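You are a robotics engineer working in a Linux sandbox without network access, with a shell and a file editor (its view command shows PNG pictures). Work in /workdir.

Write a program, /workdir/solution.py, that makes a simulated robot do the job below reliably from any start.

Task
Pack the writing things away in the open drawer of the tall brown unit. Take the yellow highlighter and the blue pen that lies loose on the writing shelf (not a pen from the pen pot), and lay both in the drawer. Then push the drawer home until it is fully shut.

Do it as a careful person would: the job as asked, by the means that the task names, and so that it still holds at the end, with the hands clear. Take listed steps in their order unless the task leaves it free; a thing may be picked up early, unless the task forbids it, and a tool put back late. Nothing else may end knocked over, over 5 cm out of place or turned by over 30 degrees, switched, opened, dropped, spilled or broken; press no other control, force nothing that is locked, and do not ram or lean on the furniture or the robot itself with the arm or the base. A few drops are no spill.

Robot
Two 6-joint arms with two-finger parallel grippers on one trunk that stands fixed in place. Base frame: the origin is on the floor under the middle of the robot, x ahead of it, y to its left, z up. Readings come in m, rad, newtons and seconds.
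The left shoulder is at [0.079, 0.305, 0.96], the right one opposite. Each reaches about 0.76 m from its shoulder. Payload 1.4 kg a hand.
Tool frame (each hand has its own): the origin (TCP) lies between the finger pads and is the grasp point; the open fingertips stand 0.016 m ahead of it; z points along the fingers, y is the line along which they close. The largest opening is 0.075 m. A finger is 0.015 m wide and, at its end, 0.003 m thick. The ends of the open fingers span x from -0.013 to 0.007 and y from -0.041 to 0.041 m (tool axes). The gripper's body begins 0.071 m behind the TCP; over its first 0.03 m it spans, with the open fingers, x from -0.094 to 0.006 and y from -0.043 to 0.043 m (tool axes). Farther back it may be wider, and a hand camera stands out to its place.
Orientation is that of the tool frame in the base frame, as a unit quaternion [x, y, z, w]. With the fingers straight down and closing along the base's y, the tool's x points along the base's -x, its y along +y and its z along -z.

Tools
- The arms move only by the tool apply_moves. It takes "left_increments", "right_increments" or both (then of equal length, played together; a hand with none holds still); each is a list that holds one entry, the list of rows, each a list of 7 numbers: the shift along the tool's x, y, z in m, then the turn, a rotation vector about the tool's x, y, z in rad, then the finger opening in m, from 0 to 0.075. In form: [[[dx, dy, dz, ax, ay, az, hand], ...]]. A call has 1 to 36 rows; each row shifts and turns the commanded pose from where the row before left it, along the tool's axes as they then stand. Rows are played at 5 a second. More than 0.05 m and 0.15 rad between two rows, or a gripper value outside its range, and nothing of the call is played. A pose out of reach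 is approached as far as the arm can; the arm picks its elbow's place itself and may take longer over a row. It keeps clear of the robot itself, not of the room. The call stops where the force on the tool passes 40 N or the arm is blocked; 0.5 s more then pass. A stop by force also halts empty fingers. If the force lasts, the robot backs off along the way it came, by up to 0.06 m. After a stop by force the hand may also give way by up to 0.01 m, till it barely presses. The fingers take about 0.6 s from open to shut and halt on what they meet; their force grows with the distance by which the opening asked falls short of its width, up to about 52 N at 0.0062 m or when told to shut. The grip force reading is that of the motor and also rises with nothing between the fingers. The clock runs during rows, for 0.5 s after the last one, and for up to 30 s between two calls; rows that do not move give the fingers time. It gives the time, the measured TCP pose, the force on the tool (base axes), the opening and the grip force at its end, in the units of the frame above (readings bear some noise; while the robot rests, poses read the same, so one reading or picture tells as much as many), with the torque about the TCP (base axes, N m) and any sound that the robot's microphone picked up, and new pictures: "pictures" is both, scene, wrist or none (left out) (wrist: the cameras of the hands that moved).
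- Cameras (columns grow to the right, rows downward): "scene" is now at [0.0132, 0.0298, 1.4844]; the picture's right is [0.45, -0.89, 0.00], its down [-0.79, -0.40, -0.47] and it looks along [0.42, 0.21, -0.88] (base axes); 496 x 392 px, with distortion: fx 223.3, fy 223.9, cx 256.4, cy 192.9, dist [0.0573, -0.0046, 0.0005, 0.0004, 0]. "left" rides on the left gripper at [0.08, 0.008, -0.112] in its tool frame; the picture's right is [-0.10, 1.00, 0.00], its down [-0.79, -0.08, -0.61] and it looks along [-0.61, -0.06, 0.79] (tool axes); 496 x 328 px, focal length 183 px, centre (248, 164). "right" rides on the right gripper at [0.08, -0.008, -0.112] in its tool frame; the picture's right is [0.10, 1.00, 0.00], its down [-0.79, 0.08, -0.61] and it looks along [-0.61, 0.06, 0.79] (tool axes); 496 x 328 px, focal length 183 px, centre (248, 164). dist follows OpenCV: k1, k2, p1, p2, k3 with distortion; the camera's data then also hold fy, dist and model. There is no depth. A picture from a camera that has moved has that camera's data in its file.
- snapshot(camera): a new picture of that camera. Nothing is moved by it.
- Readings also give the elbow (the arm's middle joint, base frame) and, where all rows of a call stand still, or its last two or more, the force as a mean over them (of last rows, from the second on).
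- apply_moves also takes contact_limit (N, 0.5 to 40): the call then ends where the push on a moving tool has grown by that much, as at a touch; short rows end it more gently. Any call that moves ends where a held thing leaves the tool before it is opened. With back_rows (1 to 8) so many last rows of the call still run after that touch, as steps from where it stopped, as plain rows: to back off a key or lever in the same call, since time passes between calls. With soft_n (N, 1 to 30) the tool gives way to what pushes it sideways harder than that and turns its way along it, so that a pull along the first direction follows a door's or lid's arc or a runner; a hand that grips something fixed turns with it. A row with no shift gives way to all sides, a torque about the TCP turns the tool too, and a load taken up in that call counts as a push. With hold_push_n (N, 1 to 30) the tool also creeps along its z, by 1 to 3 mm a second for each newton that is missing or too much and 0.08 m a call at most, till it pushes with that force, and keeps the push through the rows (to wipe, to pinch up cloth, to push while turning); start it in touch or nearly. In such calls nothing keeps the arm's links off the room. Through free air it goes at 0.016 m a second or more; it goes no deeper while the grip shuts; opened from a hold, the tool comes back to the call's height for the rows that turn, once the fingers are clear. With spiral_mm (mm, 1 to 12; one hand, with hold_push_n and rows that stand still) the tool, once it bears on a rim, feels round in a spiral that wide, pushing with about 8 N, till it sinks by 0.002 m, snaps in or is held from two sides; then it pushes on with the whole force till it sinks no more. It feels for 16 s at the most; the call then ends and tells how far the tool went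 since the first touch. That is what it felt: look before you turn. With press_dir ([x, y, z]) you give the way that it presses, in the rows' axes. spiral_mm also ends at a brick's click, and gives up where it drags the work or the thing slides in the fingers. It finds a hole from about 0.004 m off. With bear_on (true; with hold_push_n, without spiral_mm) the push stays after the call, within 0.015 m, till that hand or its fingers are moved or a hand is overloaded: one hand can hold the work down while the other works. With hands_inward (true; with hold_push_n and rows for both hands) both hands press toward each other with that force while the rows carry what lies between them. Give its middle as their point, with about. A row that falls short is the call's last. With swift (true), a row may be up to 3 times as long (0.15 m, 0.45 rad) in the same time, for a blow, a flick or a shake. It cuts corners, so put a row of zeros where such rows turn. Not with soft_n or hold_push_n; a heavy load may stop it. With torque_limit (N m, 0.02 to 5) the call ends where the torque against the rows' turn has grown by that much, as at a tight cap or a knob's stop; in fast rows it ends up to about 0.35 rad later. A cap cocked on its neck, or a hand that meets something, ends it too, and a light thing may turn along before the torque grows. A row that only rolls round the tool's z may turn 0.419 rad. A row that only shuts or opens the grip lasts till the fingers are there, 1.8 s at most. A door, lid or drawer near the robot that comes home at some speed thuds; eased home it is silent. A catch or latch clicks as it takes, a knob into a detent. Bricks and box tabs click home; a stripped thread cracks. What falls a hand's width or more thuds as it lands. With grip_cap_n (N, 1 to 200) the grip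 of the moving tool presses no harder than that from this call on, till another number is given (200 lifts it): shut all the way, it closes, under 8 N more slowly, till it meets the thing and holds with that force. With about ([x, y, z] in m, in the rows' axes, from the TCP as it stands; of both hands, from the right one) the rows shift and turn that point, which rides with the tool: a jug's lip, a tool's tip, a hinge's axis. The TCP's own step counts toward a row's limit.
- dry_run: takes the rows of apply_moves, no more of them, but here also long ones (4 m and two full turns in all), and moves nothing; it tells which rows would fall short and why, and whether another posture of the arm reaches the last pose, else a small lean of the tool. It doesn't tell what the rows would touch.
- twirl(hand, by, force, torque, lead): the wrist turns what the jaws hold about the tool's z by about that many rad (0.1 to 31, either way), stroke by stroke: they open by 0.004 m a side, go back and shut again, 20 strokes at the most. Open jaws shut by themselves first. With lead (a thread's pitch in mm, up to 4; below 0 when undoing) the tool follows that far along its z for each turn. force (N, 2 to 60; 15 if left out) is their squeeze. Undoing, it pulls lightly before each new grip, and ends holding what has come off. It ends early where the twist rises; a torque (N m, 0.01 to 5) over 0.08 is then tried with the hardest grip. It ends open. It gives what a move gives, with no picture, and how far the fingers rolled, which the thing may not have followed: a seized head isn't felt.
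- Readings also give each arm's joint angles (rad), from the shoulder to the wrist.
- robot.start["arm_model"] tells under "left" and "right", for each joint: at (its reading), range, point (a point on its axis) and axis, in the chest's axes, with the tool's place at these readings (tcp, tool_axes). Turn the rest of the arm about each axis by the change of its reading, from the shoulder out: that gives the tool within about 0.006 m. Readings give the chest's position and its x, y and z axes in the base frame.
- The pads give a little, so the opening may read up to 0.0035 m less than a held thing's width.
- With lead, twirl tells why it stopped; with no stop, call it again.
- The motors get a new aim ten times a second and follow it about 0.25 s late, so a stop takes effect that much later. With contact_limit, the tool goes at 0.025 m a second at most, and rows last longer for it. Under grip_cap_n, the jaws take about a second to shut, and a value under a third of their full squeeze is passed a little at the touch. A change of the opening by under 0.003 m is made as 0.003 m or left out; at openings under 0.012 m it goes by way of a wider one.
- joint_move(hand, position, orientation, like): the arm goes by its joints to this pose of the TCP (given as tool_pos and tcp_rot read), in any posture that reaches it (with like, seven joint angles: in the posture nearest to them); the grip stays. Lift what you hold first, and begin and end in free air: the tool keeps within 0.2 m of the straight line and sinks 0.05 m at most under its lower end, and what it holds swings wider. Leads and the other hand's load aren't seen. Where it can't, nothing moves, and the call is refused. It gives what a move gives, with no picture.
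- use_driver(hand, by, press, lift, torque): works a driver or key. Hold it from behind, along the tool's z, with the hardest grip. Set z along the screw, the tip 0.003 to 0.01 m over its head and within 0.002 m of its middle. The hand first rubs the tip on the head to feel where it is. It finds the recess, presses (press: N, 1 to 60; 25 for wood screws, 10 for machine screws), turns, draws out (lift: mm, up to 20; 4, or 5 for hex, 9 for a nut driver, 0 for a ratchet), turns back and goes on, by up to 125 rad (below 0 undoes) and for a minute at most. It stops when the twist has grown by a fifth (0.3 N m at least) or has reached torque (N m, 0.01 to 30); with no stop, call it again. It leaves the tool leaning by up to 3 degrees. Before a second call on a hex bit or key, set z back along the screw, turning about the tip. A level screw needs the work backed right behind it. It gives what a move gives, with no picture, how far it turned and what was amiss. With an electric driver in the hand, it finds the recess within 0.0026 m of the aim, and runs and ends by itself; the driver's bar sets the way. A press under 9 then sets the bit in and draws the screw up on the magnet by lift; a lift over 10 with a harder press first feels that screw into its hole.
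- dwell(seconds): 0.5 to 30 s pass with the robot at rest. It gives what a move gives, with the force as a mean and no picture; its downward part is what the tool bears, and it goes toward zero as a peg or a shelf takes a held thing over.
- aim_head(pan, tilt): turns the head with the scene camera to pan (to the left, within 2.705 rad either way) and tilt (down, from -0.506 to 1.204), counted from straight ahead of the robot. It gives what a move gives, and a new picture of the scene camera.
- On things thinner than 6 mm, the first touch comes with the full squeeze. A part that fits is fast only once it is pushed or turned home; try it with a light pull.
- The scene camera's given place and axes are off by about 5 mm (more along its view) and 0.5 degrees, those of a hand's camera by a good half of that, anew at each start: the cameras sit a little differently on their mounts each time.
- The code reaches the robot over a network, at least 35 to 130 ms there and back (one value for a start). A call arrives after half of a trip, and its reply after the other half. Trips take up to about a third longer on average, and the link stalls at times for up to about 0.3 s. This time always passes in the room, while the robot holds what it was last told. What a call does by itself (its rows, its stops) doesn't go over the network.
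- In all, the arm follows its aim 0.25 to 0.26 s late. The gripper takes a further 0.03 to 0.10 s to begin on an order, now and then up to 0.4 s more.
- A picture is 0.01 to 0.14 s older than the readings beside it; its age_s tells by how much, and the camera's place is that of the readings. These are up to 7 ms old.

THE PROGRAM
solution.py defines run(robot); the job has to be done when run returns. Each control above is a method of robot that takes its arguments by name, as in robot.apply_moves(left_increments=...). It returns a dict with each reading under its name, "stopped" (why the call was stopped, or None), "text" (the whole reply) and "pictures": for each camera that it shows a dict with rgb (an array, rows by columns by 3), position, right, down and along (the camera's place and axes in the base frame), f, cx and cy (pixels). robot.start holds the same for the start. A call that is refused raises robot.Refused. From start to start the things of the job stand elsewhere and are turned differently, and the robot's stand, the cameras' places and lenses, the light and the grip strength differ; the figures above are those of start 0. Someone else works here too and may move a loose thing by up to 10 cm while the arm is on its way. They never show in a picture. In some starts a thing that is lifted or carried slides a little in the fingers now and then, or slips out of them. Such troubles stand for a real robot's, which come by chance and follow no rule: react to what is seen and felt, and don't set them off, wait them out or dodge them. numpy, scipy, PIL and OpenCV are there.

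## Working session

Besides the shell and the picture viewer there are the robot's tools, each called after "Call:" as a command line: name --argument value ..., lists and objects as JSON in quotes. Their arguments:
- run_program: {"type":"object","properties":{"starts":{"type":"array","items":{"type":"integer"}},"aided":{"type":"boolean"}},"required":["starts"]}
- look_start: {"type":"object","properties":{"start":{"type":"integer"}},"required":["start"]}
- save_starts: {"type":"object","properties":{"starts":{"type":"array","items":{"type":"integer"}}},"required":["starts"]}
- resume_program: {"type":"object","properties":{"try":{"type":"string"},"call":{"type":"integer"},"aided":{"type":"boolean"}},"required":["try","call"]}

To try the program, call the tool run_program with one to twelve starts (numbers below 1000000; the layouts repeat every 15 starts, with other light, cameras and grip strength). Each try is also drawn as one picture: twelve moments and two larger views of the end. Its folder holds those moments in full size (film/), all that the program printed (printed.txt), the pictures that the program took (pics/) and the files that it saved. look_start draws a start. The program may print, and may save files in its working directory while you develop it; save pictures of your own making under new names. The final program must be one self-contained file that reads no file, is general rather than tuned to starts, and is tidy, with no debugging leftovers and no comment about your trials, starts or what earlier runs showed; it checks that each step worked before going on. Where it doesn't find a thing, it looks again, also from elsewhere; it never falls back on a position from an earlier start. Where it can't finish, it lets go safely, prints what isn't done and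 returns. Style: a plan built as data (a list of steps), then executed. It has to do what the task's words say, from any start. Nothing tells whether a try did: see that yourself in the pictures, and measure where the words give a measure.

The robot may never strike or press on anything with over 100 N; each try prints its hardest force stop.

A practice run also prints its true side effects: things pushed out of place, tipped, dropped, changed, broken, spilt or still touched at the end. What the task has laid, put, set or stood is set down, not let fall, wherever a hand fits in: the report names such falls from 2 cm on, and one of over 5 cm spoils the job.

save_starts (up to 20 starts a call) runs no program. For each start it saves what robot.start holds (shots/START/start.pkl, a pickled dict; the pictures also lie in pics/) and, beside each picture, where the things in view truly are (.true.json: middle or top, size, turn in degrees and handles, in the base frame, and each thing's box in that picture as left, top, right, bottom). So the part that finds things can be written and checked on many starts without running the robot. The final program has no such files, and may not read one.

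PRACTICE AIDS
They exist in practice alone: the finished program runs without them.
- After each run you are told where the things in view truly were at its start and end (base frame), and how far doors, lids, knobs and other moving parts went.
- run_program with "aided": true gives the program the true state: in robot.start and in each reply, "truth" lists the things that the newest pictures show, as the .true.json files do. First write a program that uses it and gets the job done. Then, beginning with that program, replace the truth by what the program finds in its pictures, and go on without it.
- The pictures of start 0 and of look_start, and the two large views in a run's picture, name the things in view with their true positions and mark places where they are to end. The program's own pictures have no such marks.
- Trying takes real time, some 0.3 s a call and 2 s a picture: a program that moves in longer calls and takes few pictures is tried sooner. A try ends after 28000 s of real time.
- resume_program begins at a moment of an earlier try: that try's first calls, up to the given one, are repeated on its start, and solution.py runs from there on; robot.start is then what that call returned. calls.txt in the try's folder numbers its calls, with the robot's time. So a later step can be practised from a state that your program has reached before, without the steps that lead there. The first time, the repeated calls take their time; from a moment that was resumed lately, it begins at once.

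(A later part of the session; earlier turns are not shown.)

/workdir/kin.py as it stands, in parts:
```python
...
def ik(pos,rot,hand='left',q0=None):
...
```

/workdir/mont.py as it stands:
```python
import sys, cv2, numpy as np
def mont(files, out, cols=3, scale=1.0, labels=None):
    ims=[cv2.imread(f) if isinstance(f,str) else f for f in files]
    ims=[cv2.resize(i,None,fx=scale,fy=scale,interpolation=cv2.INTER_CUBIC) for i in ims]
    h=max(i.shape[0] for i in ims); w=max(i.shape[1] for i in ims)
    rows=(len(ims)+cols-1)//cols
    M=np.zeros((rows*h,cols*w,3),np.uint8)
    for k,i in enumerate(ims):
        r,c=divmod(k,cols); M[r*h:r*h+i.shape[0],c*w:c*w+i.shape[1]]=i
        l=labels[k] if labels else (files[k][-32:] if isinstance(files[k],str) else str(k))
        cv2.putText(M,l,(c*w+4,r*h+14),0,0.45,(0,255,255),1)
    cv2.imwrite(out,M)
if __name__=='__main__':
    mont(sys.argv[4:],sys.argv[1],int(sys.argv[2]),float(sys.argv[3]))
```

```bash
cd /workdir; ls runs/003_start0 runs/003_start0/*/; cat runs/003_start0/calls.txt | cut -c1-200; grep -v -E "torque|elbow|chest|finger_force|grip_width" runs/003_start0/printed.txt | cut -c1-300 | head -75;  tail -1 runs/003_start0/printed.txt | cut -c1-700; python3 mont.py view/a.png 3 1.33 runs/003_start0/pics/*.png
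```

```text
runs/003_start0:
calls.txt
film
film.png
log.pkl
pics
printed.txt
solution.py

runs/003_start0/film/:
00_0s.png
01_8s.png
02_12s.png
03_12s.png
04_13s.png
05_15s.png
06_16s.png
07_18s.png
08_20s.png
09_20s.png
10_22s.png
11_22s.png

runs/003_start0/pics/:
000_left.json
000_left.png
000_right.json
000_right.png
000_scene.json
000_scene.png
008_left.json
008_left.png
008_scene.json
008_scene.png
009_scene.json
009_scene.png
010_scene.json
010_scene.png
011_scene.json
011_scene.png
012_scene.json
012_scene.png
013_scene.json
013_scene.png
014_scene.json
014_scene.png
015_right.json
015_right.png
1 2.4 s apply_moves
2 3.2 s apply_moves
3 4.1 s apply_moves
4 4.9 s apply_moves
5 8.0 s apply_moves
6 9.6 s apply_moves
7 12.1 s apply_moves
8 13.3 s aim_head
9 14.8 s aim_head
10 16.2 s aim_head
11 18.2 s aim_head
12 20.1 s aim_head
13 21.8 s aim_head
14 21.9 s snapshot
15 22.1 s dry_run
--- go right [0.2, -0.15, 1.0]
clock: 2.4
left_tool_pos: [0.2889, 0.3768, 0.9384]
left_tcp_rot: [0.006, 1.0, 0.0, 0.0]
left_ft_force: [0.2, -0.7, 0.2]
left_joint angles: [-0.272, 0.058, 0.0, 1.932, 1.152, 1.571, -0.284]
right_tool_pos: [0.2026, -0.1477, 1.0007]
right_tcp_rot: [0.0, 1.0, 0.002, 0.0]
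right_ft_force: [3.0, 2.3, 3.2]
right_joint angles: [0.684, -0.119, 0.0, 1.855, 1.403, 1.569, 0.684]
right joints allow a turn about the tool's z of: [1.396, -2.967]
head pan, tilt: [0.466, 1.079]
--- zero
clock: 3.2
left_tool_pos: [0.2889, 0.3768, 0.9384]
left_tcp_rot: [0.006, 1.0, 0.0, 0.0]
left_ft_force: [-0.3, 0.3, -0.1]
left_mean force: [0.08, -0.12, 0.12]
left_joint angles: [-0.272, 0.058, 0.0, 1.932, 1.152, 1.571, -0.284]
right_tool_pos: [0.2026, -0.1478, 1.0006]
right_tcp_rot: [0.0, 1.0, 0.002, 0.0]
right_ft_force: [2.6, 2.7, 1.3]
right_mean force: [1.82, 2.31, 1.52]
right_joint angles: [0.684, -0.119, 0.0, 1.855, 1.403, 1.569, 0.684]
right joints allow a turn about the tool's z of: [1.396, -2.967]
head pan, tilt: [0.466, 1.079]
--- zero
clock: 4.1
left_tool_pos: [0.2889, 0.3768, 0.9384]
left_tcp_rot: [0.006, 1.0, 0.0, 0.0]
left_ft_force: [-0.2, -0.2, -0.2]
left_mean force: [0.01, -0.14, 0.01]
left_joint angles: [-0.272, 0.058, 0.0, 1.932, 1.152, 1.571, -0.284]
right_tool_pos: [0.2025, -0.1478, 1.0006]
right_tcp_rot: [0.0, 1.0, 0.002, 0.0]
right_ft_force: [1.9, 2.3, 2.2]
right_mean force: [2.12, 2.57, 1.84]
right_joint angles: [0.684, -0.119, 0.0, 1.855, 1.403, 1.569, 0.684]
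right joints allow a turn about the tool's z of: [1.396, -2.967]
head pan, tilt: [0.466, 1.079]
--- zero
clock: 4.9
left_tool_pos: [0.2889, 0.3768, 0.9384]
left_tcp_rot: [0.006, 1.0, 0.0, 0.0]
left_ft_force: [0.0, -0.4, 1.5]
left_mean force: [-0.15, -0.41, 0.12]
left_joint angles: [-0.272, 0.058, 0.0, 1.932, 1.152, 1.571, -0.284]
right_tool_pos: [0.2025, -0.1478, 1.0006]
right_tcp_rot: [0.0, 1.0, 0.002, 0.0]
right_ft_force: [2.1, 2.6, 2.2]
right_mean force: [2.05, 2.55, 1.83]
right_joint angles: [0.684, -0.119, 0.0, 1.855, 1.403, 1.569, 0.684]
right joints allow a turn about the tool's z of: [1.396, -2.967]
head pan, tilt: [0.466, 1.079]
--- go right [0.22, -0.45, 1.02]
clock: 8.0
left_tool_pos: [0.2889, 0.3767, 0.9384]
left_tcp_rot: [0.006, 1.0, 0.0, 0.0]
left_ft_force: [-0.2, 0.5, -0.5]
left_joint angles: [-0.272, 0.058, 0.0, 1.932, 1.152, 1.571, -0.284]
right_tool_pos: [0.2162, -0.4495, 1.0194]
right_tcp_rot: [0.343, 0.939, -0.004, -0.003]
right_ft_force: [-1.8, 2.8, -3.4]
right_joint angles: [-0.747, -0.033, 0.0, 1.703, 1.475, 1.58, -0.047]
right joints allow a turn about the tool's z of: [2.269, -2.094]
head pan, tilt: [0.466, 1.079]
--- go left [0.24, 0.42, 1.02]
clock: 9.6
left_tool_pos: [0.2402, 0.4189, 1.0201]
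left_tcp_rot: [-0.171, 0.985, -0.001, -0.005]
left_ft_force: [-1.7, -1.1, -2.7]
left_joint angles: [-0.541, -0.031, 0.0, 1.698, 1.485, 1.574, -0.197]
right_tool_pos: [0.2163, -0.4495, 1.0194]
right_tcp_rot: [0.343, 0.939, -0.004, -0.003]
right_ft_force: [-1.7, 2.6, -2.3]
{'stopped': None, 'text': 'left hand would fall short: row 1 (row 1: joint 4 at its end (1 is at the shoulder); short by 0.89 m and 0.0 rad; no clear posture reaches the last pose from here)', 'left hand would fall short': 'row 1 (row 1: joint 4 at its end (1 is at the shoulder); short by 0.89 m and 0.0 rad; no clear posture reaches the last pose from here)', 'truth': [{'name': 'pen', 'centre': [0.243, 0.523, 0.725], 'size': [0.142, 0.012, 0.01], 'yaw': -34.0, 'tilt': 0, 'foot_top_z': [0.72, 0.73]}, {'name': 'desk unit drawer1', 'top': [0.602, 0.138, 0.733], 'size': [0.37, 0.394], 'yaw': -45.0}, {'name': 'highlighter', 'centre': [0.424, 0.481, 0.751], 'size': [0.122, 0.017, 0.017], 'yaw': 45
```

View /workdir/runs/003_start0/film.png

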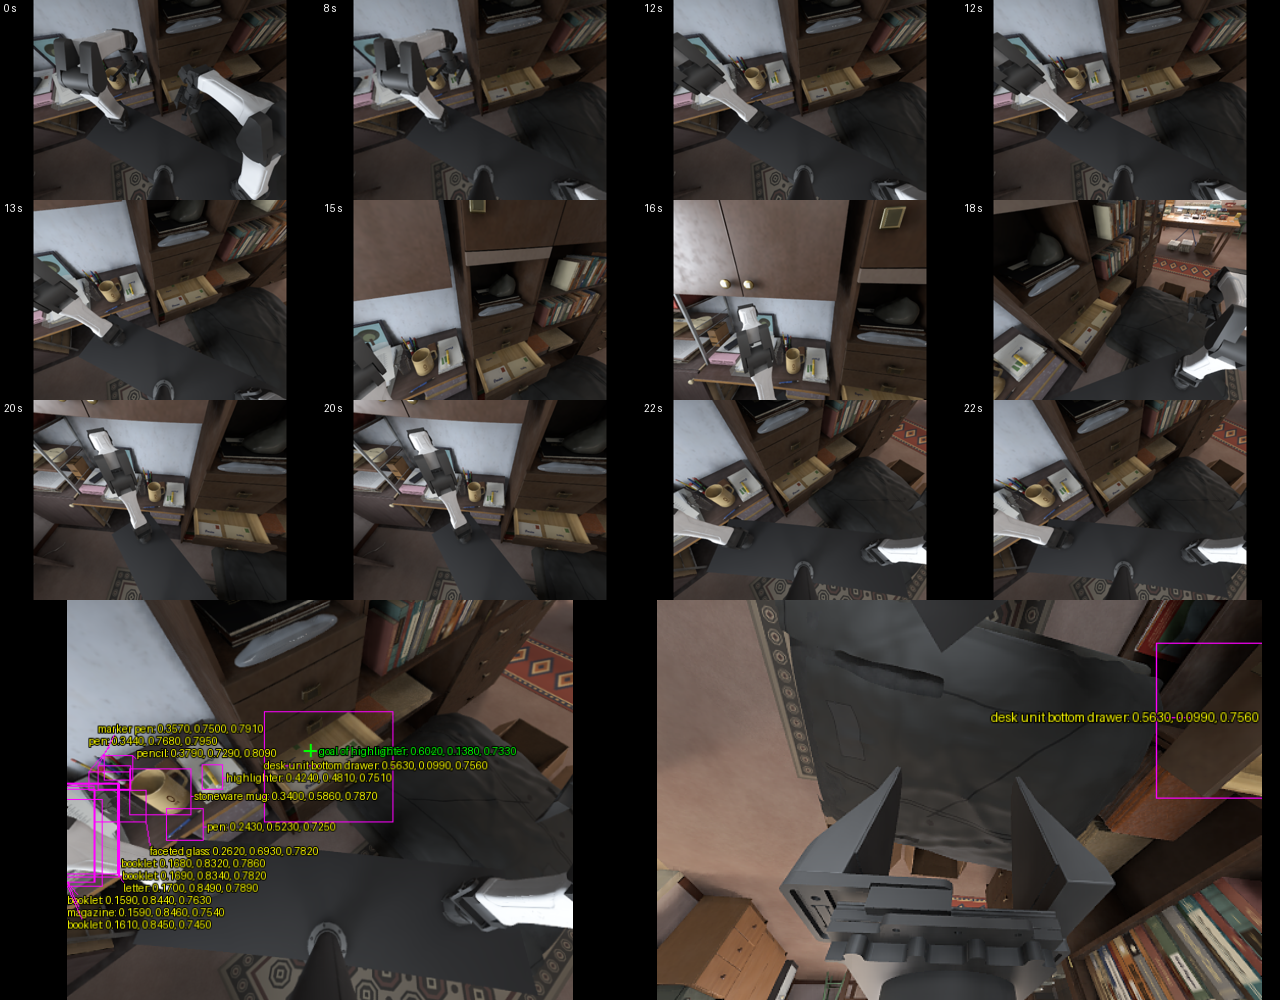

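View /workdir/view/a.png

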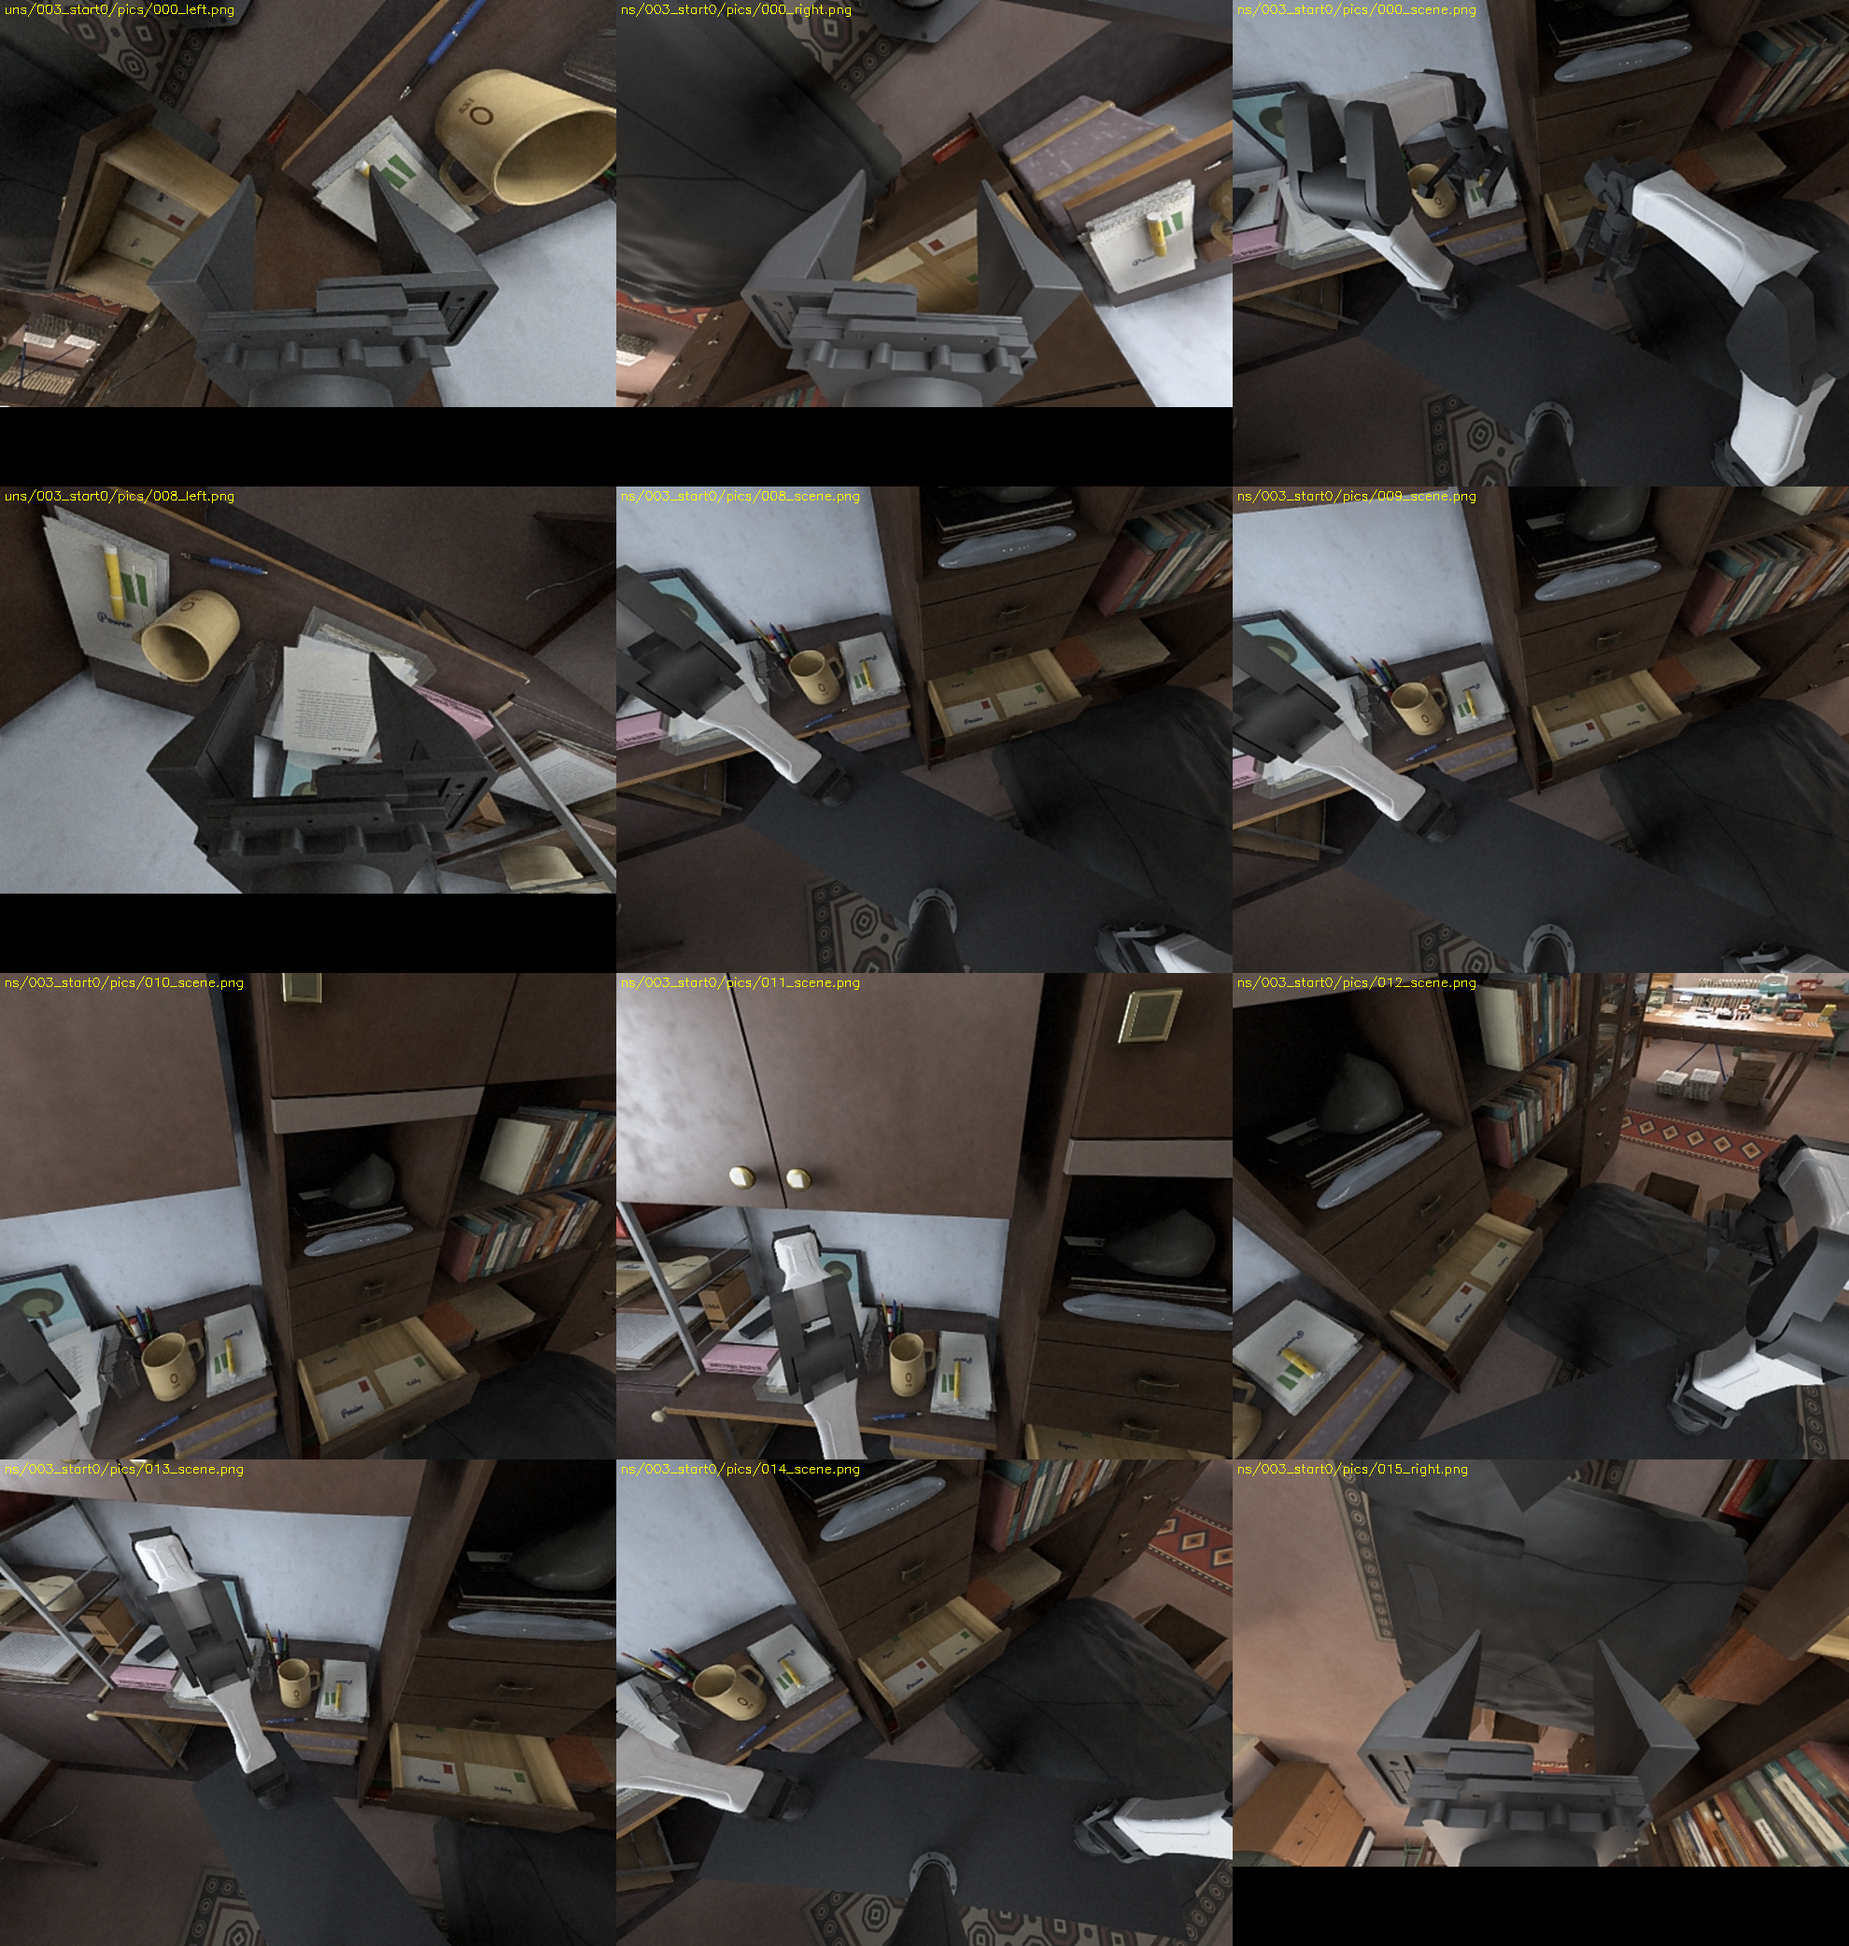

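```bash
cd /workdir; cat > base.py <<'EOF'
import numpy as np, pickle
from scipy.spatial.transform import Rotation as Rot
np.set_printoptions(precision=4,suppress=True)
def down(heading,pitch=0.,roll=0.):
    h=np.radians(heading); f=np.array([np.cos(h),np.sin(h),0])
    z=np.array([0,0,-1.]); x=-f; y=np.cross(z,x)
    return np.c_[x,y,z]@Rot.from_euler('yx',[-np.radians(pitch),np.radians(roll)]).as_matrix()
class Dev:
    def __init__(s,robot):
        s.robot=robot; s.last=robot.start; s.log=[('start',robot.start)]; s.w={'left':0.075,'right':0.075}
    def pose(s,h): return np.array(s.last[h+'_tool_pos']),Rot.from_quat(s.last[h+'_tcp_rot']).as_matrix()
    def rec(s,r,tag,h=None):
        if 'left_tool_pos' in r: s.last=r
        s.log.append((tag,r))
        if h: print(len(s.log)-1,tag,'| t',r['clock'],r[h+'_tool_pos'],'F',r[h+'_ft_force'],r.get(h+'_mean force',''),'w',r[h+'_grip_width'],r[h+'_finger_force'],'q',r[h+'_joint angles'],r['stopped'] or '',r.get('sound',''))
        return r
    def go(s,h,p,R,w=None,step=0.03,still=1,**k):
        if w is not None: s.w[h]=w
        w=s.w[h]
        p0,R0=s.pose(h); rv=Rot.from_matrix(R0.T@R).as_rotvec(); d=np.array(p)-p0
        n=int(np.ceil(max(np.linalg.norm(d)/step,np.linalg.norm(rv)/0.12,1)))
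        rows=[]
        for i in range(n):
            Ri=R0@Rot.from_rotvec(rv*i/n).as_matrix()
            rows.append([*(Ri.T@d/n),*(rv/n),w])
        rows+=[[0,0,0,0,0,0,w]]*still
        return s.rec(s.robot.apply_moves(**{h+'_increments':[rows]},**k),f'go {h} {np.array(p)}',h)
    def rel(s,h,d,n=1,w=None,still=0,**k):
        if w is not None: s.w[h]=w
        w=s.w[h]; R=s.pose(h)[1]
        rows=[[*(R.T@np.array(d)/n),0,0,0,w]]*n+[[0,0,0,0,0,0,w]]*still
        return s.rec(s.robot.apply_moves(**{h+'_increments':[rows]},**k),f'rel {h} {np.array(d)} {k}',h)
    def save(s): pickle.dump(s.log,open('log.pkl','wb'))
EOF
cat base.py > solution.py; cat >> solution.py <<'EOF'
def run(robot):
    d=Dev(robot)
    d.go('right',[0.24,-0.15,1.0],down(0))
    d.go('right',[0.24,-0.42,1.0],down(-30))
    p=d.pose('left')[0]
    d.go('left',[min(p[0],0.26),p[1],1.0],down(0))
    d.go('left',[0.13,0.55,1.0],down(50),pictures='wrist')
    for pan,tilt in [(0.4,0.95),(0.7,0.5)]:
        d.rec(robot.aim_head(pan=pan,tilt=tilt),'head')
    d.save()
EOF
```

```text
(no output)
```

Call:
run_program --starts '[8,12,13,4]'

```text
start 8: the program ran to its end; ended at 10 s after 6 calls; force stops 0; side effects: none; picture: runs/004_start8/film.png
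truly, at the start (base frame, m): pen middle [0.13, 0.487, 0.725], turned 141.0 degrees; desk unit drawer1 top [0.532, 0.068, 0.733], turned -45.0 degrees; highlighter middle [0.354, 0.41, 0.751], turned 45.0 degrees; desk unit bottom drawer middle [0.492, 0.028, 0.756], slid to 0.2 (shut 0.0, open 0.3); faceted glass middle [0.191, 0.622, 0.782], turned 45.0 degrees; booklet middle [0.097, 0.761, 0.786], turned -38.0 degrees; booklet middle [0.098, 0.763, 0.782], turned -38.0 degrees; letter middle [0.099, 0.778, 0.789], its own corners [[-0.062, 0.693, 0.789], [0.125, 0.598, 0.789], [0.26, 0.862, 0.786], [0.073, 0.958, 0.785]], 100% lying open; envelope middle [0.369, 0.045, 0.735], turned -47.0 degrees; pen middle [0.273, 0.697, 0.795], turned -17.0 degrees; booklet middle [0.089, 0.78, 0.774], turned -45.0 degrees; booklet middle [0.089, 0.773, 0.763], turned -44.0 degrees; pencil middle [0.308, 0.659, 0.809], turned 106.0 degrees; pencil middle [0.292, 0.72, 0.809], turned -75.0 degrees; marker pen middle [0.287, 0.679, 0.791], turned 152.0 degrees; magazine middle [0.089, 0.775, 0.754], turned -47.0 degrees
truly, at the end (base frame, m): pen middle [0.13, 0.487, 0.725], turned 141.0 degrees; desk unit drawer1 top [0.532, 0.068, 0.733], turned -45.0 degrees; highlighter middle [0.354, 0.41, 0.751], turned 45.0 degrees; desk unit bottom drawer middle [0.492, 0.028, 0.756], slid to 0.2 (shut 0.0, open 0.3); faceted glass middle [0.191, 0.622, 0.782], turned 45.0 degrees; stoneware mug middle [0.269, 0.515, 0.787], turned -30.0 degrees; pencil middle [0.308, 0.659, 0.809], turned 106.0 degrees; pen middle [0.273, 0.697, 0.795], turned -17.0 degrees; marker pen middle [0.287, 0.679, 0.791], turned 152.0 degrees; booklet middle [0.097, 0.761, 0.786], turned -38.0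 degrees; pencil middle [0.292, 0.72, 0.809], turned -75.0 degrees; booklet middle [0.098, 0.763, 0.782], turned -38.0 degrees; letter middle [0.099, 0.778, 0.789], its own corners [[-0.062, 0.693, 0.789], [0.125, 0.598, 0.789], [0.26, 0.862, 0.786], [0.073, 0.958, 0.785]], 100% lying open; pen middle [0.328, 0.683, 0.795], turned 164.0 degrees; pen middle [0.321, 0.708, 0.795], turned -134.0 degrees; booklet middle [0.089, 0.78, 0.774], turned -45.0 degrees
truly, parts that move: desk unit bottom drawer slides from 0 (shut) to 300 (open) mm: 200 at the start, 200 to 200 on the way, 200 at the end
1 go right [ 0.24 -0.15  1.  ] | t 1.8 [0.2419, -0.1459, 1.0006] F [1.8, 2.1, 2.1]  w 0.075 0.1 q [0.604, 0.003, 0.0, 1.74, 1.395, 1.58, 0.604]  
2 go right [ 0.24 -0.42  1.  ] | t 4.5 [0.2358, -0.4247, 0.9966] F [-2.3, 3.4, -1.8]  w 0.075 0.0 q [-0.6, -0.037, 0.0, 1.799, 1.391, 1.574, -0.07]  
3 go left [0.1028 0.6297 1.    ] | t 5.5 [0.1023, 0.6282, 0.9994] F [-0.5, -4.1, -1.9]  w 0.075 0.2 q [-1.311, 0.26, 0.0, 1.456, 1.424, 1.574, -1.312]  
4 go left [0.13 0.55 1.  ] | t 7.9 [0.129, 0.5534, 1.0002] F [-0.6, 3.5, 1.3]  w 0.075 0.1 q [-1.248, 0.127, 0.0, 1.609, 1.414, 1.564, -0.377]

start 12: the program ran to its end; ended at 11 s after 6 calls; force stops 0; side effects: none; picture: runs/004_start12/film.png
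truly, at the start (base frame, m): pen middle [0.32, 0.526, 0.725], turned -37.0 degrees; desk unit drawer1 top [0.673, 0.138, 0.733], turned -45.0 degrees; highlighter middle [0.495, 0.481, 0.751], turned 45.0 degrees; desk unit bottom drawer middle [0.633, 0.099, 0.756], slid to 0.2 (shut 0.0, open 0.3); envelope middle [0.51, 0.116, 0.735], turned -47.0 degrees; stoneware mug middle [0.411, 0.586, 0.787], turned -30.0 degrees; envelope middle [0.554, 0.511, 0.741], turned 136.0 degrees; envelope middle [0.554, 0.513, 0.742], turned 142.0 degrees; booklet middle [0.552, 0.514, 0.737], turned 136.0 degrees; booklet middle [0.545, 0.515, 0.729], turned 132.0 degrees; envelope middle [0.551, 0.504, 0.725], turned 139.0 degrees; envelope middle [0.554, 0.513, 0.732], turned 142.0 degrees; envelope middle [0.644, -0.021, 0.734], turned -44.0 degrees; envelope middle [0.646, -0.018, 0.733], turned -47.0 degrees; booklet middle [0.548, 0.519, 0.722], turned 135.0 degrees; crumpled wrapper middle [0.678, 0.158, 1.151], turned -45.0 degrees
truly, at the end (base frame, m): pen middle [0.32, 0.526, 0.725], turned -37.0 degrees; desk unit drawer1 top [0.673, 0.138, 0.733], turned -45.0 degrees; highlighter middle [0.495, 0.481, 0.751], turned 45.0 degrees; desk unit bottom drawer middle [0.633, 0.099, 0.756], slid to 0.2 (shut 0.0, open 0.3); faceted glass middle [0.332, 0.693, 0.782], turned 45.0 degrees; stoneware mug middle [0.411, 0.586, 0.787], turned -30.0 degrees; booklet middle [0.239, 0.832, 0.786], turned -38.0 degrees; booklet middle [0.239, 0.834, 0.782], turned -38.0 degrees; letter middle [0.241, 0.848, 0.789], its own corners [[0.08, 0.764, 0.789], [0.267, 0.669, 0.789], [0.401, 0.933, 0.786], [0.215, 1.028, 0.785]], 100% lying open; booklet middle [0.23, 0.85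, 0.774], turned -45.0 degrees; booklet middle [0.23, 0.844, 0.763], turned -44.0 degrees; magazine middle [0.23, 0.846, 0.754], turned -47.0 degrees; booklet middle [0.232, 0.845, 0.745], turned -44.0 degrees; magazine middle [0.226, 0.844, 0.736], turned -44.0 degrees; pencil middle [0.45, 0.729, 0.809], turned 106.0 degrees; pen middle [0.414, 0.768, 0.795], turned -17.0 degrees
truly, parts that move: desk unit bottom drawer slides from 0 (shut) to 300 (open) mm: 200 at the start, 200 to 200 on the way, 200 at the end
1 go right [ 0.24 -0.15  1.  ] | t 2.0 [0.2407, -0.1481, 0.9994] F [2.5, 2.5, 2.9]  w 0.075 0.0 q [0.593, -0.007, 0.0, 1.754, 1.388, 1.571, 0.595]  
2 go right [ 0.24 -0.42  1.  ] | t 4.8 [0.2372, -0.4215, 1.001] F [-1.9, 2.4, -1.7]  w 0.075 0.0 q [-0.583, -0.042, 0.0, 1.785, 1.407, 1.578, -0.054]  
3 go left [0.26   0.3445 1.    ] | t 6.2 [0.2606, 0.3446, 0.9996] F [2.9, -0.7, 1.5]  w 0.075 0.1 q [-0.175, -0.082, 0.0, 1.827, 1.401, 1.58, -0.173]  
4 go left [0.13 0.55 1.  ] | t 8.8 [0.1297, 0.5486, 0.9974] F [-1.5, -3.7, -1.8]  w 0.075 0.0 q [-1.237, 0.105, 0.0, 1.646, 1.393, 1.566, -0.37]

start 13: the program ran to its end; ended at 12 s after 6 calls; force stops 0; side effects: none; picture: runs/004_start13/film.png
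truly, at the start (base frame, m): pen middle [0.238, 0.584, 0.725], turned -48.0 degrees; desk unit drawer1 top [0.602, 0.209, 0.733], turned -45.0 degrees; highlighter middle [0.424, 0.551, 0.751], turned 45.0 degrees; desk unit bottom drawer middle [0.563, 0.169, 0.756], slid to 0.2 (shut 0.0, open 0.3); envelope middle [0.439, 0.186, 0.735], turned -47.0 degrees; stoneware mug middle [0.34, 0.656, 0.787], turned -30.0 degrees; envelope middle [0.573, 0.05, 0.734], turned -44.0 degrees; envelope middle [0.575, 0.053, 0.733], turned -47.0 degrees; envelope middle [0.483, 0.582, 0.741], turned 136.0 degrees; envelope middle [0.484, 0.584, 0.742], turned 142.0 degrees; booklet middle [0.481, 0.585, 0.737], turned 136.0 degrees; booklet middle [0.474, 0.586, 0.729], turned 132.0 degrees; envelope middle [0.48, 0.575, 0.725], turned 139.0 degrees; envelope middle [0.538, 0.283, 0.733], turned -44.0 degrees; envelope middle [0.483, 0.584, 0.732], turned 142.0 degrees; booklet middle [0.477, 0.59, 0.722], turned 135.0 degrees
truly, at the end (base frame, m): pen middle [0.238, 0.584, 0.725], turned -48.0 degrees; desk unit drawer1 top [0.602, 0.209, 0.733], turned -45.0 degrees; highlighter middle [0.424, 0.551, 0.751], turned 45.0 degrees; desk unit bottom drawer middle [0.563, 0.169, 0.756], slid to 0.2 (shut 0.0, open 0.3); stoneware mug middle [0.34, 0.656, 0.787], turned -30.0 degrees; faceted glass middle [0.262, 0.764, 0.782], turned 45.0 degrees; pencil middle [0.379, 0.8, 0.809], turned 106.0 degrees; pen middle [0.344, 0.839, 0.795], turned -17.0 degrees; marker pen middle [0.357, 0.821, 0.791], turned 152.0 degrees; booklet middle [0.168, 0.902, 0.786], turned -38.0 degrees; booklet middle [0.169, 0.904, 0.782], turned -38.0 degrees; letter middle [0.17, 0.919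, 0.789], its own corners [[0.009, 0.835, 0.789], [0.196, 0.739, 0.789], [0.331, 1.004, 0.786], [0.144, 1.099, 0.785]], 100% lying open; pencil middle [0.362, 0.862, 0.809], turned -75.0 degrees; pen middle [0.399, 0.824, 0.795], turned 164.0 degrees; booklet middle [0.16, 0.921, 0.774], turned -45.0 degrees; booklet middle [0.16, 0.915, 0.763], turned -44.0 degrees
truly, parts that move: desk unit bottom drawer slides from 0 (shut) to 300 (open) mm: 200 at the start, 200 to 200 on the way, 200 at the end
1 go right [ 0.24 -0.15  1.  ] | t 2.4 [0.2432, -0.1475, 0.9991] F [1.7, 1.6, 2.5]  w 0.0749 0.1 q [0.59, 0.007, 0.0, 1.744, 1.389, 1.567, 0.59]  
2 go right [ 0.24 -0.42  1.  ] | t 5.2 [0.2345, -0.4209, 1.0009] F [-3.0, 2.2, -2.1]  w 0.0749 0.1 q [-0.588, -0.059, 0.0, 1.801, 1.4, 1.576, -0.063]  
3 go left [0.2569 0.386  1.    ] | t 6.5 [0.2554, 0.3857, 0.9957] F [0.1, 0.1, -2.9]  w 0.0749 0.1 q [-0.342, -0.056, 0.0, 1.819, 1.389, 1.576, -0.339]  
4 go left [0.13 0.55 1.  ] | t 8.9 [0.131, 0.5492, 1.0035] F [-1.7, -1.7, -2.5]  w 0.0749 0.0 q [-1.236, 0.101, 0.0, 1.625, 1.41, 1.562, -0.375]

start 4: the program ran to its end; ended at 12 s after 6 calls; force stops 0; side effects: none; picture: runs/004_start4/film.png
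truly, at the start (base frame, m): pen middle [0.216, 0.401, 0.725], turned -37.0 degrees; desk unit drawer1 top [0.567, 0.032, 0.733], turned -45.0 degrees; highlighter middle [0.389, 0.375, 0.751], turned 45.0 degrees; desk unit bottom drawer middle [0.527, -0.008, 0.756], slid to 0.2 (shut 0.0, open 0.3); envelope middle [0.404, 0.01, 0.735], turned -47.0 degrees; envelope middle [0.503, 0.107, 0.733], turned -44.0 degrees; envelope middle [0.537, -0.127, 0.734], turned -44.0 degrees; envelope middle [0.54, -0.124, 0.733], turned -47.0 degrees; crumpled wrapper middle [0.572, 0.052, 1.151], turned -45.0 degrees; stoneware mug middle [0.304, 0.479, 0.787], turned -30.0 degrees; envelope middle [0.448, 0.405, 0.741], turned 136.0 degrees; envelope middle [0.448, 0.407, 0.742], turned 142.0 degrees; desk unit second drawer middle [0.668, 0.133, 0.882], slid to 0.0 (shut 0.0, open 0.3); booklet middle [0.446, 0.408, 0.737], turned 136.0 degrees; envelope middle [0.445, 0.398, 0.725], turned 139.0 degrees; booklet middle [0.439, 0.409, 0.729], turned 132.0 degrees
truly, at the end (base frame, m): pen middle [0.216, 0.401, 0.725], turned -37.0 degrees; desk unit drawer1 top [0.567, 0.032, 0.733], turned -45.0 degrees; highlighter middle [0.389, 0.375, 0.751], turned 45.0 degrees; desk unit bottom drawer middle [0.527, -0.008, 0.756], slid to 0.2 (shut 0.0, open 0.3); faceted glass middle [0.226, 0.587, 0.782], turned 45.0 degrees; stoneware mug middle [0.304, 0.479, 0.787], turned -30.0 degrees; booklet middle [0.132, 0.726, 0.786], turned -38.0 degrees; booklet middle [0.133, 0.728, 0.782], turned -38.0 degrees; pencil middle [0.344, 0.623, 0.809], turned 106.0 degrees; pen middle [0.308, 0.662, 0.795], turned -17.0 degrees; letter middle [0.135, 0.742, 0.789], its own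 corners [[-0.026, 0.658, 0.789], [0.161, 0.562, 0.789], [0.295, 0.827, 0.786], [0.109, 0.922, 0.785]], 100% lying open; marker pen middle [0.322, 0.644, 0.791], turned 152.0 degrees; pencil middle [0.327, 0.685, 0.809], turned -75.0 degrees; booklet middle [0.124, 0.744, 0.774], turned -45.0 degrees; booklet middle [0.124, 0.738, 0.763], turned -44.0 degrees; magazine middle [0.124, 0.74, 0.754], turned -47.0 degrees
truly, parts that move: desk unit bottom drawer slides from 0 (shut) to 300 (open) mm: 200 at the start, 200 to 200 on the way, 200 at the end; desk unit second drawer slides from 0 (shut) to 300 (open) mm: 0 at the start, 0 to 0 on the way, 0 at the end; desk unit top drawer slides from 0 (shut) to 300 (open) mm: 0 at the start, 0 to 0 on the way, 0 at the end
1 go right [ 0.24 -0.15  1.  ] | t 2.0 [0.2412, -0.1481, 0.9984] F [0.5, 2.4, 0.9]  w 0.075 0.1 q [0.597, 0.0, 0.0, 1.752, 1.391, 1.576, 0.597]  
2 go right [ 0.24 -0.42  1.  ] | t 4.9 [0.2366, -0.4201, 0.9986] F [-3.6, 2.3, -1.5]  w 0.075 0.1 q [-0.583, -0.049, 0.0, 1.799, 1.396, 1.573, -0.061]  
3 go left [0.2188 0.1635 1.    ] | t 5.8 [0.2192, 0.1639, 1.0006] F [3.2, -3.3, 1.7]  w 0.075 0.0 q [0.588, -0.103, 0.0, 1.841, 1.403, 1.569, 0.59]  
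4 go left [0.13 0.55 1.  ] | t 9.4 [0.1293, 0.5483, 1.0004] F [-0.2, -3.9, -1.8]  w 0.075 0.2 q [-1.234, 0.094, 0.0, 1.644, 1.395, 1.578, -0.36]
```

```bash
cd /workdir; cat > geo.py <<'EOF'
import json,pickle,numpy as np,cv2
def handle(s):
    for c in ['scene','left','right']:
        for t in json.load(open(f'/workdir/shots/{s%15}/pics/000_{c}.true.json'))['things']:
            if t['name']=='desk unit bottom drawer': return np.array(t['handles'][0][:2]+[0])
RM=np.array([[1,-1,0],[1,1,0],[0,0,2**.5]])/2**.5
def toB(s,P): return np.asarray(P,float)@RM.T+handle(s)
def toR(s,P): return (np.asarray(P,float)-handle(s))@RM
def axes(c): return np.array([c['right'],c['down'],c['along']],float)
def K(c): return np.array([[c['f'],0,c['cx']],[0,c.get('fy',c['f']),c['cy']],[0,0,1.]])
def proj(c,P):
    X=(np.asarray(P,float).reshape(-1,3)-c['position'])@axes(c).T
    return cv2.projectPoints(X,np.zeros(3),np.zeros(3),K(c),np.array(c.get('dist',np.zeros(5)),float))[0].reshape(-1,2)
def ray(c,px):
    n=cv2.undistortPoints(np.array(px,float).reshape(-1,1,2),K(c),np.array(c.get('dist',np.zeros(5)),float)).reshape(-1,2)
    return np.c_[n,np.ones(len(n))]@axes(c)
def onplane(s,c,px,ax,val):
    o=toR(s,c['position']); r=ray(c,px)@RM
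    return o+r*((val-o[ax])/r[:,ax])[:,None]
def load(f):
    c=json.load(open(f+'.json')); c={k:np.array(v) if isinstance(v,list) else v for k,v in c.items()}
    c['rgb']=cv2.imread(f+'.png')[...,::-1].copy(); return c
def gam(rgb,g=0.6): return (255*(rgb/255.)**g).astype(np.uint8)
def rect(s,c,ax,val,r0,r1,res=0.001):
    A,B=np.meshgrid(np.arange(r0[0],r0[1],res*np.sign(r0[1]-r0[0])),np.arange(r1[0],r1[1],res*np.sign(r1[1]-r1[0])))
    if ax==2: P=np.stack([B,A,0*A+val],-1)
    elif ax==0: P=np.stack([0*A+val,A,B],-1)
    else: P=np.stack([A,0*A+val,B],-1)
    px=proj(c,toB(s,P.reshape(-1,3))).reshape(*A.shape,2).astype(np.float32)
    im=cv2.remap(gam(c['rgb'])[...,::-1].copy(),px[...,0],px[...,1],cv2.INTER_CUBIC)
    for v in np.arange(-2,2,0.05):
        x=int(round((v-r0[0])/res*np.sign(r0[1]-r0[0]))); y=int(round((v-r1[0])/res*np.sign(r1[1]-r1[0])))
        if 0<=x<im.shape[1]: im[::4,x]=(255,255,0); cv2.putText(im,'%.2f'%v,(x-14,im.shape[0]-4),0,0.35,(255,255,255),1)
        if 0<=y<im.shape[0]: im[y,::4]=(255,255,0); cv2.putText(im,'%.2f'%v,(0,y+3),0,0.35,(255,255,255),1)
    return im
EOF
python3 - <<'EOF'
from geo import *
from mont import mont
ims=[]
for s in (8,12,13,4):
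    c=load(f'runs/004_start{s}/pics/006_scene')
    ims.append(rect(s,c,2,0.812,(0.32,-0.3),(0.33,-0.08),0.0008))
mont(ims,'view/a.png',2)
EOF
```

```text
(no output)
```

View /workdir/view/a.png

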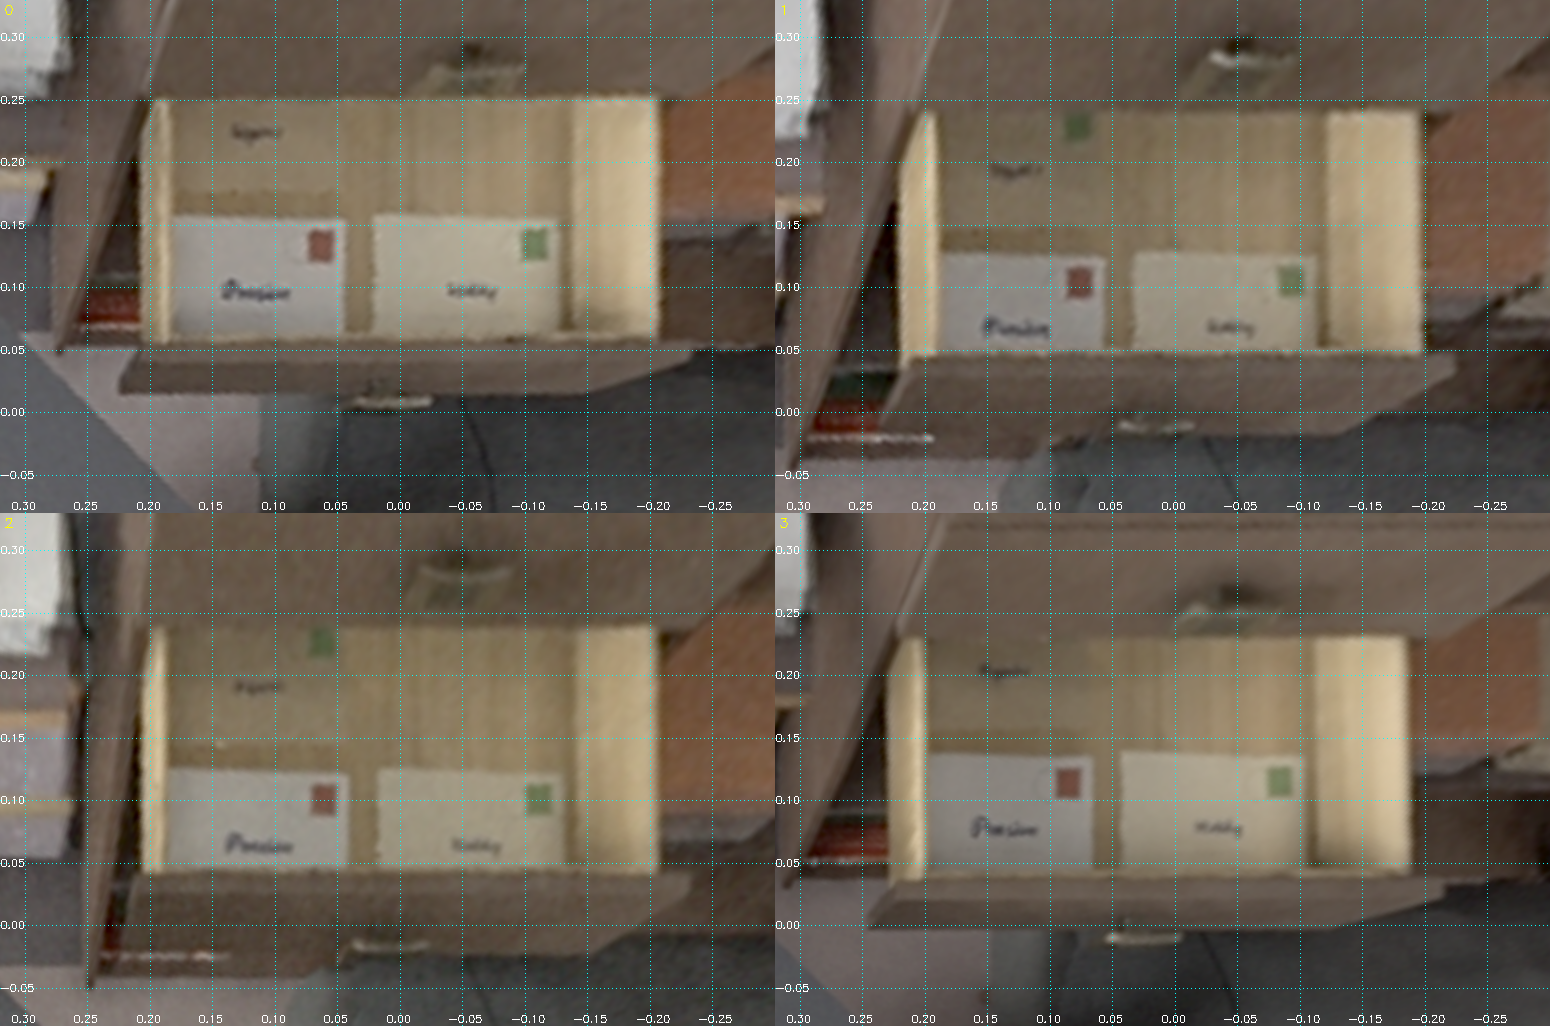

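```bash
cd /workdir; python3 - <<'EOF'
from geo import *
from mont import mont
from kin import *
np.set_printoptions(precision=3,suppress=True)
ims=[]
for s in (8,12,13,4):
    c=load(f'runs/004_start{s}/pics/005_left')
    ims.append(rect(s,c,2,0.725,(0.85,0.2),(0.65,0.15),0.001))
mont(ims,'view/a.png',2)
for p,R in [((0.3,0.0,1.15),down(-60,70)),((0.3,0.0,1.15),down(-60,70)@Rot.from_euler('z',1.57).as_matrix()),((0.3,0.0,1.15),down(-60,70)@Rot.from_euler('z',-1.57).as_matrix()),((0.25,-0.05,1.15),down(-60,80))]:
    print(ik(np.array(p),R),R[:,2])
EOF
cat base.py > solution.py; cat >> solution.py <<'EOF'
def run(robot):
    d=Dev(robot)
    d.go('right',[0.24,-0.15,1.0],down(0))
    d.go('right',[0.24,-0.42,1.0],down(-30))
    d.go('left',[0.26,0.25,1.0],down(0))
    R=down(-60,80)
    d.go('left',[0.27,-0.05,1.18],R)
    d.rec(robot.aim_head(pan=0.1,tilt=0.9),'head')
    d.go('left',[0.27,-0.05,1.18],R,w=0.03,still=4,pictures='both')
    d.go('left',[0.27,-0.05,1.18],R,w=0.0,still=4,pictures='both')
    R2=R@Rot.from_euler('z',1.57).as_matrix()
    d.go('left',[0.27,-0.05,1.18],R2,w=0.075,pictures='scene')
    R2=R@Rot.from_euler('z',-1.0).as_matrix()
    d.go('left',[0.27,-0.05,1.18],R2,w=0.075,pictures='scene')
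    R2=R@Rot.from_euler('z',0.7).as_matrix()
    d.go('left',[0.27,-0.05,1.18],R2,w=0.075,pictures='scene')
    d.save()
EOF
```

```text
(array([ 0.809, -0.338,  0.   ,  1.887,  0.379,  1.347, -0.083]), np.float64(8.001610711617197e-09)) [ 0.47  -0.814 -0.342]
(array([ 0.986, -0.452,  0.   ,  2.124,  0.248,  1.513, -1.591]), np.float64(1.3847478225755405e-10)) [ 0.47  -0.814 -0.342]
(array([ 0.62 , -0.363,  0.   ,  2.065,  0.25 ,  1.171,  1.416]), np.float64(2.8667747395284077e-11)) [ 0.47  -0.814 -0.342]
(array([ 1.09 , -0.392,  0.   ,  2.079,  0.059,  1.613,  0.008]), np.float64(3.8967469724078315e-11)) [ 0.492 -0.853 -0.174]
```

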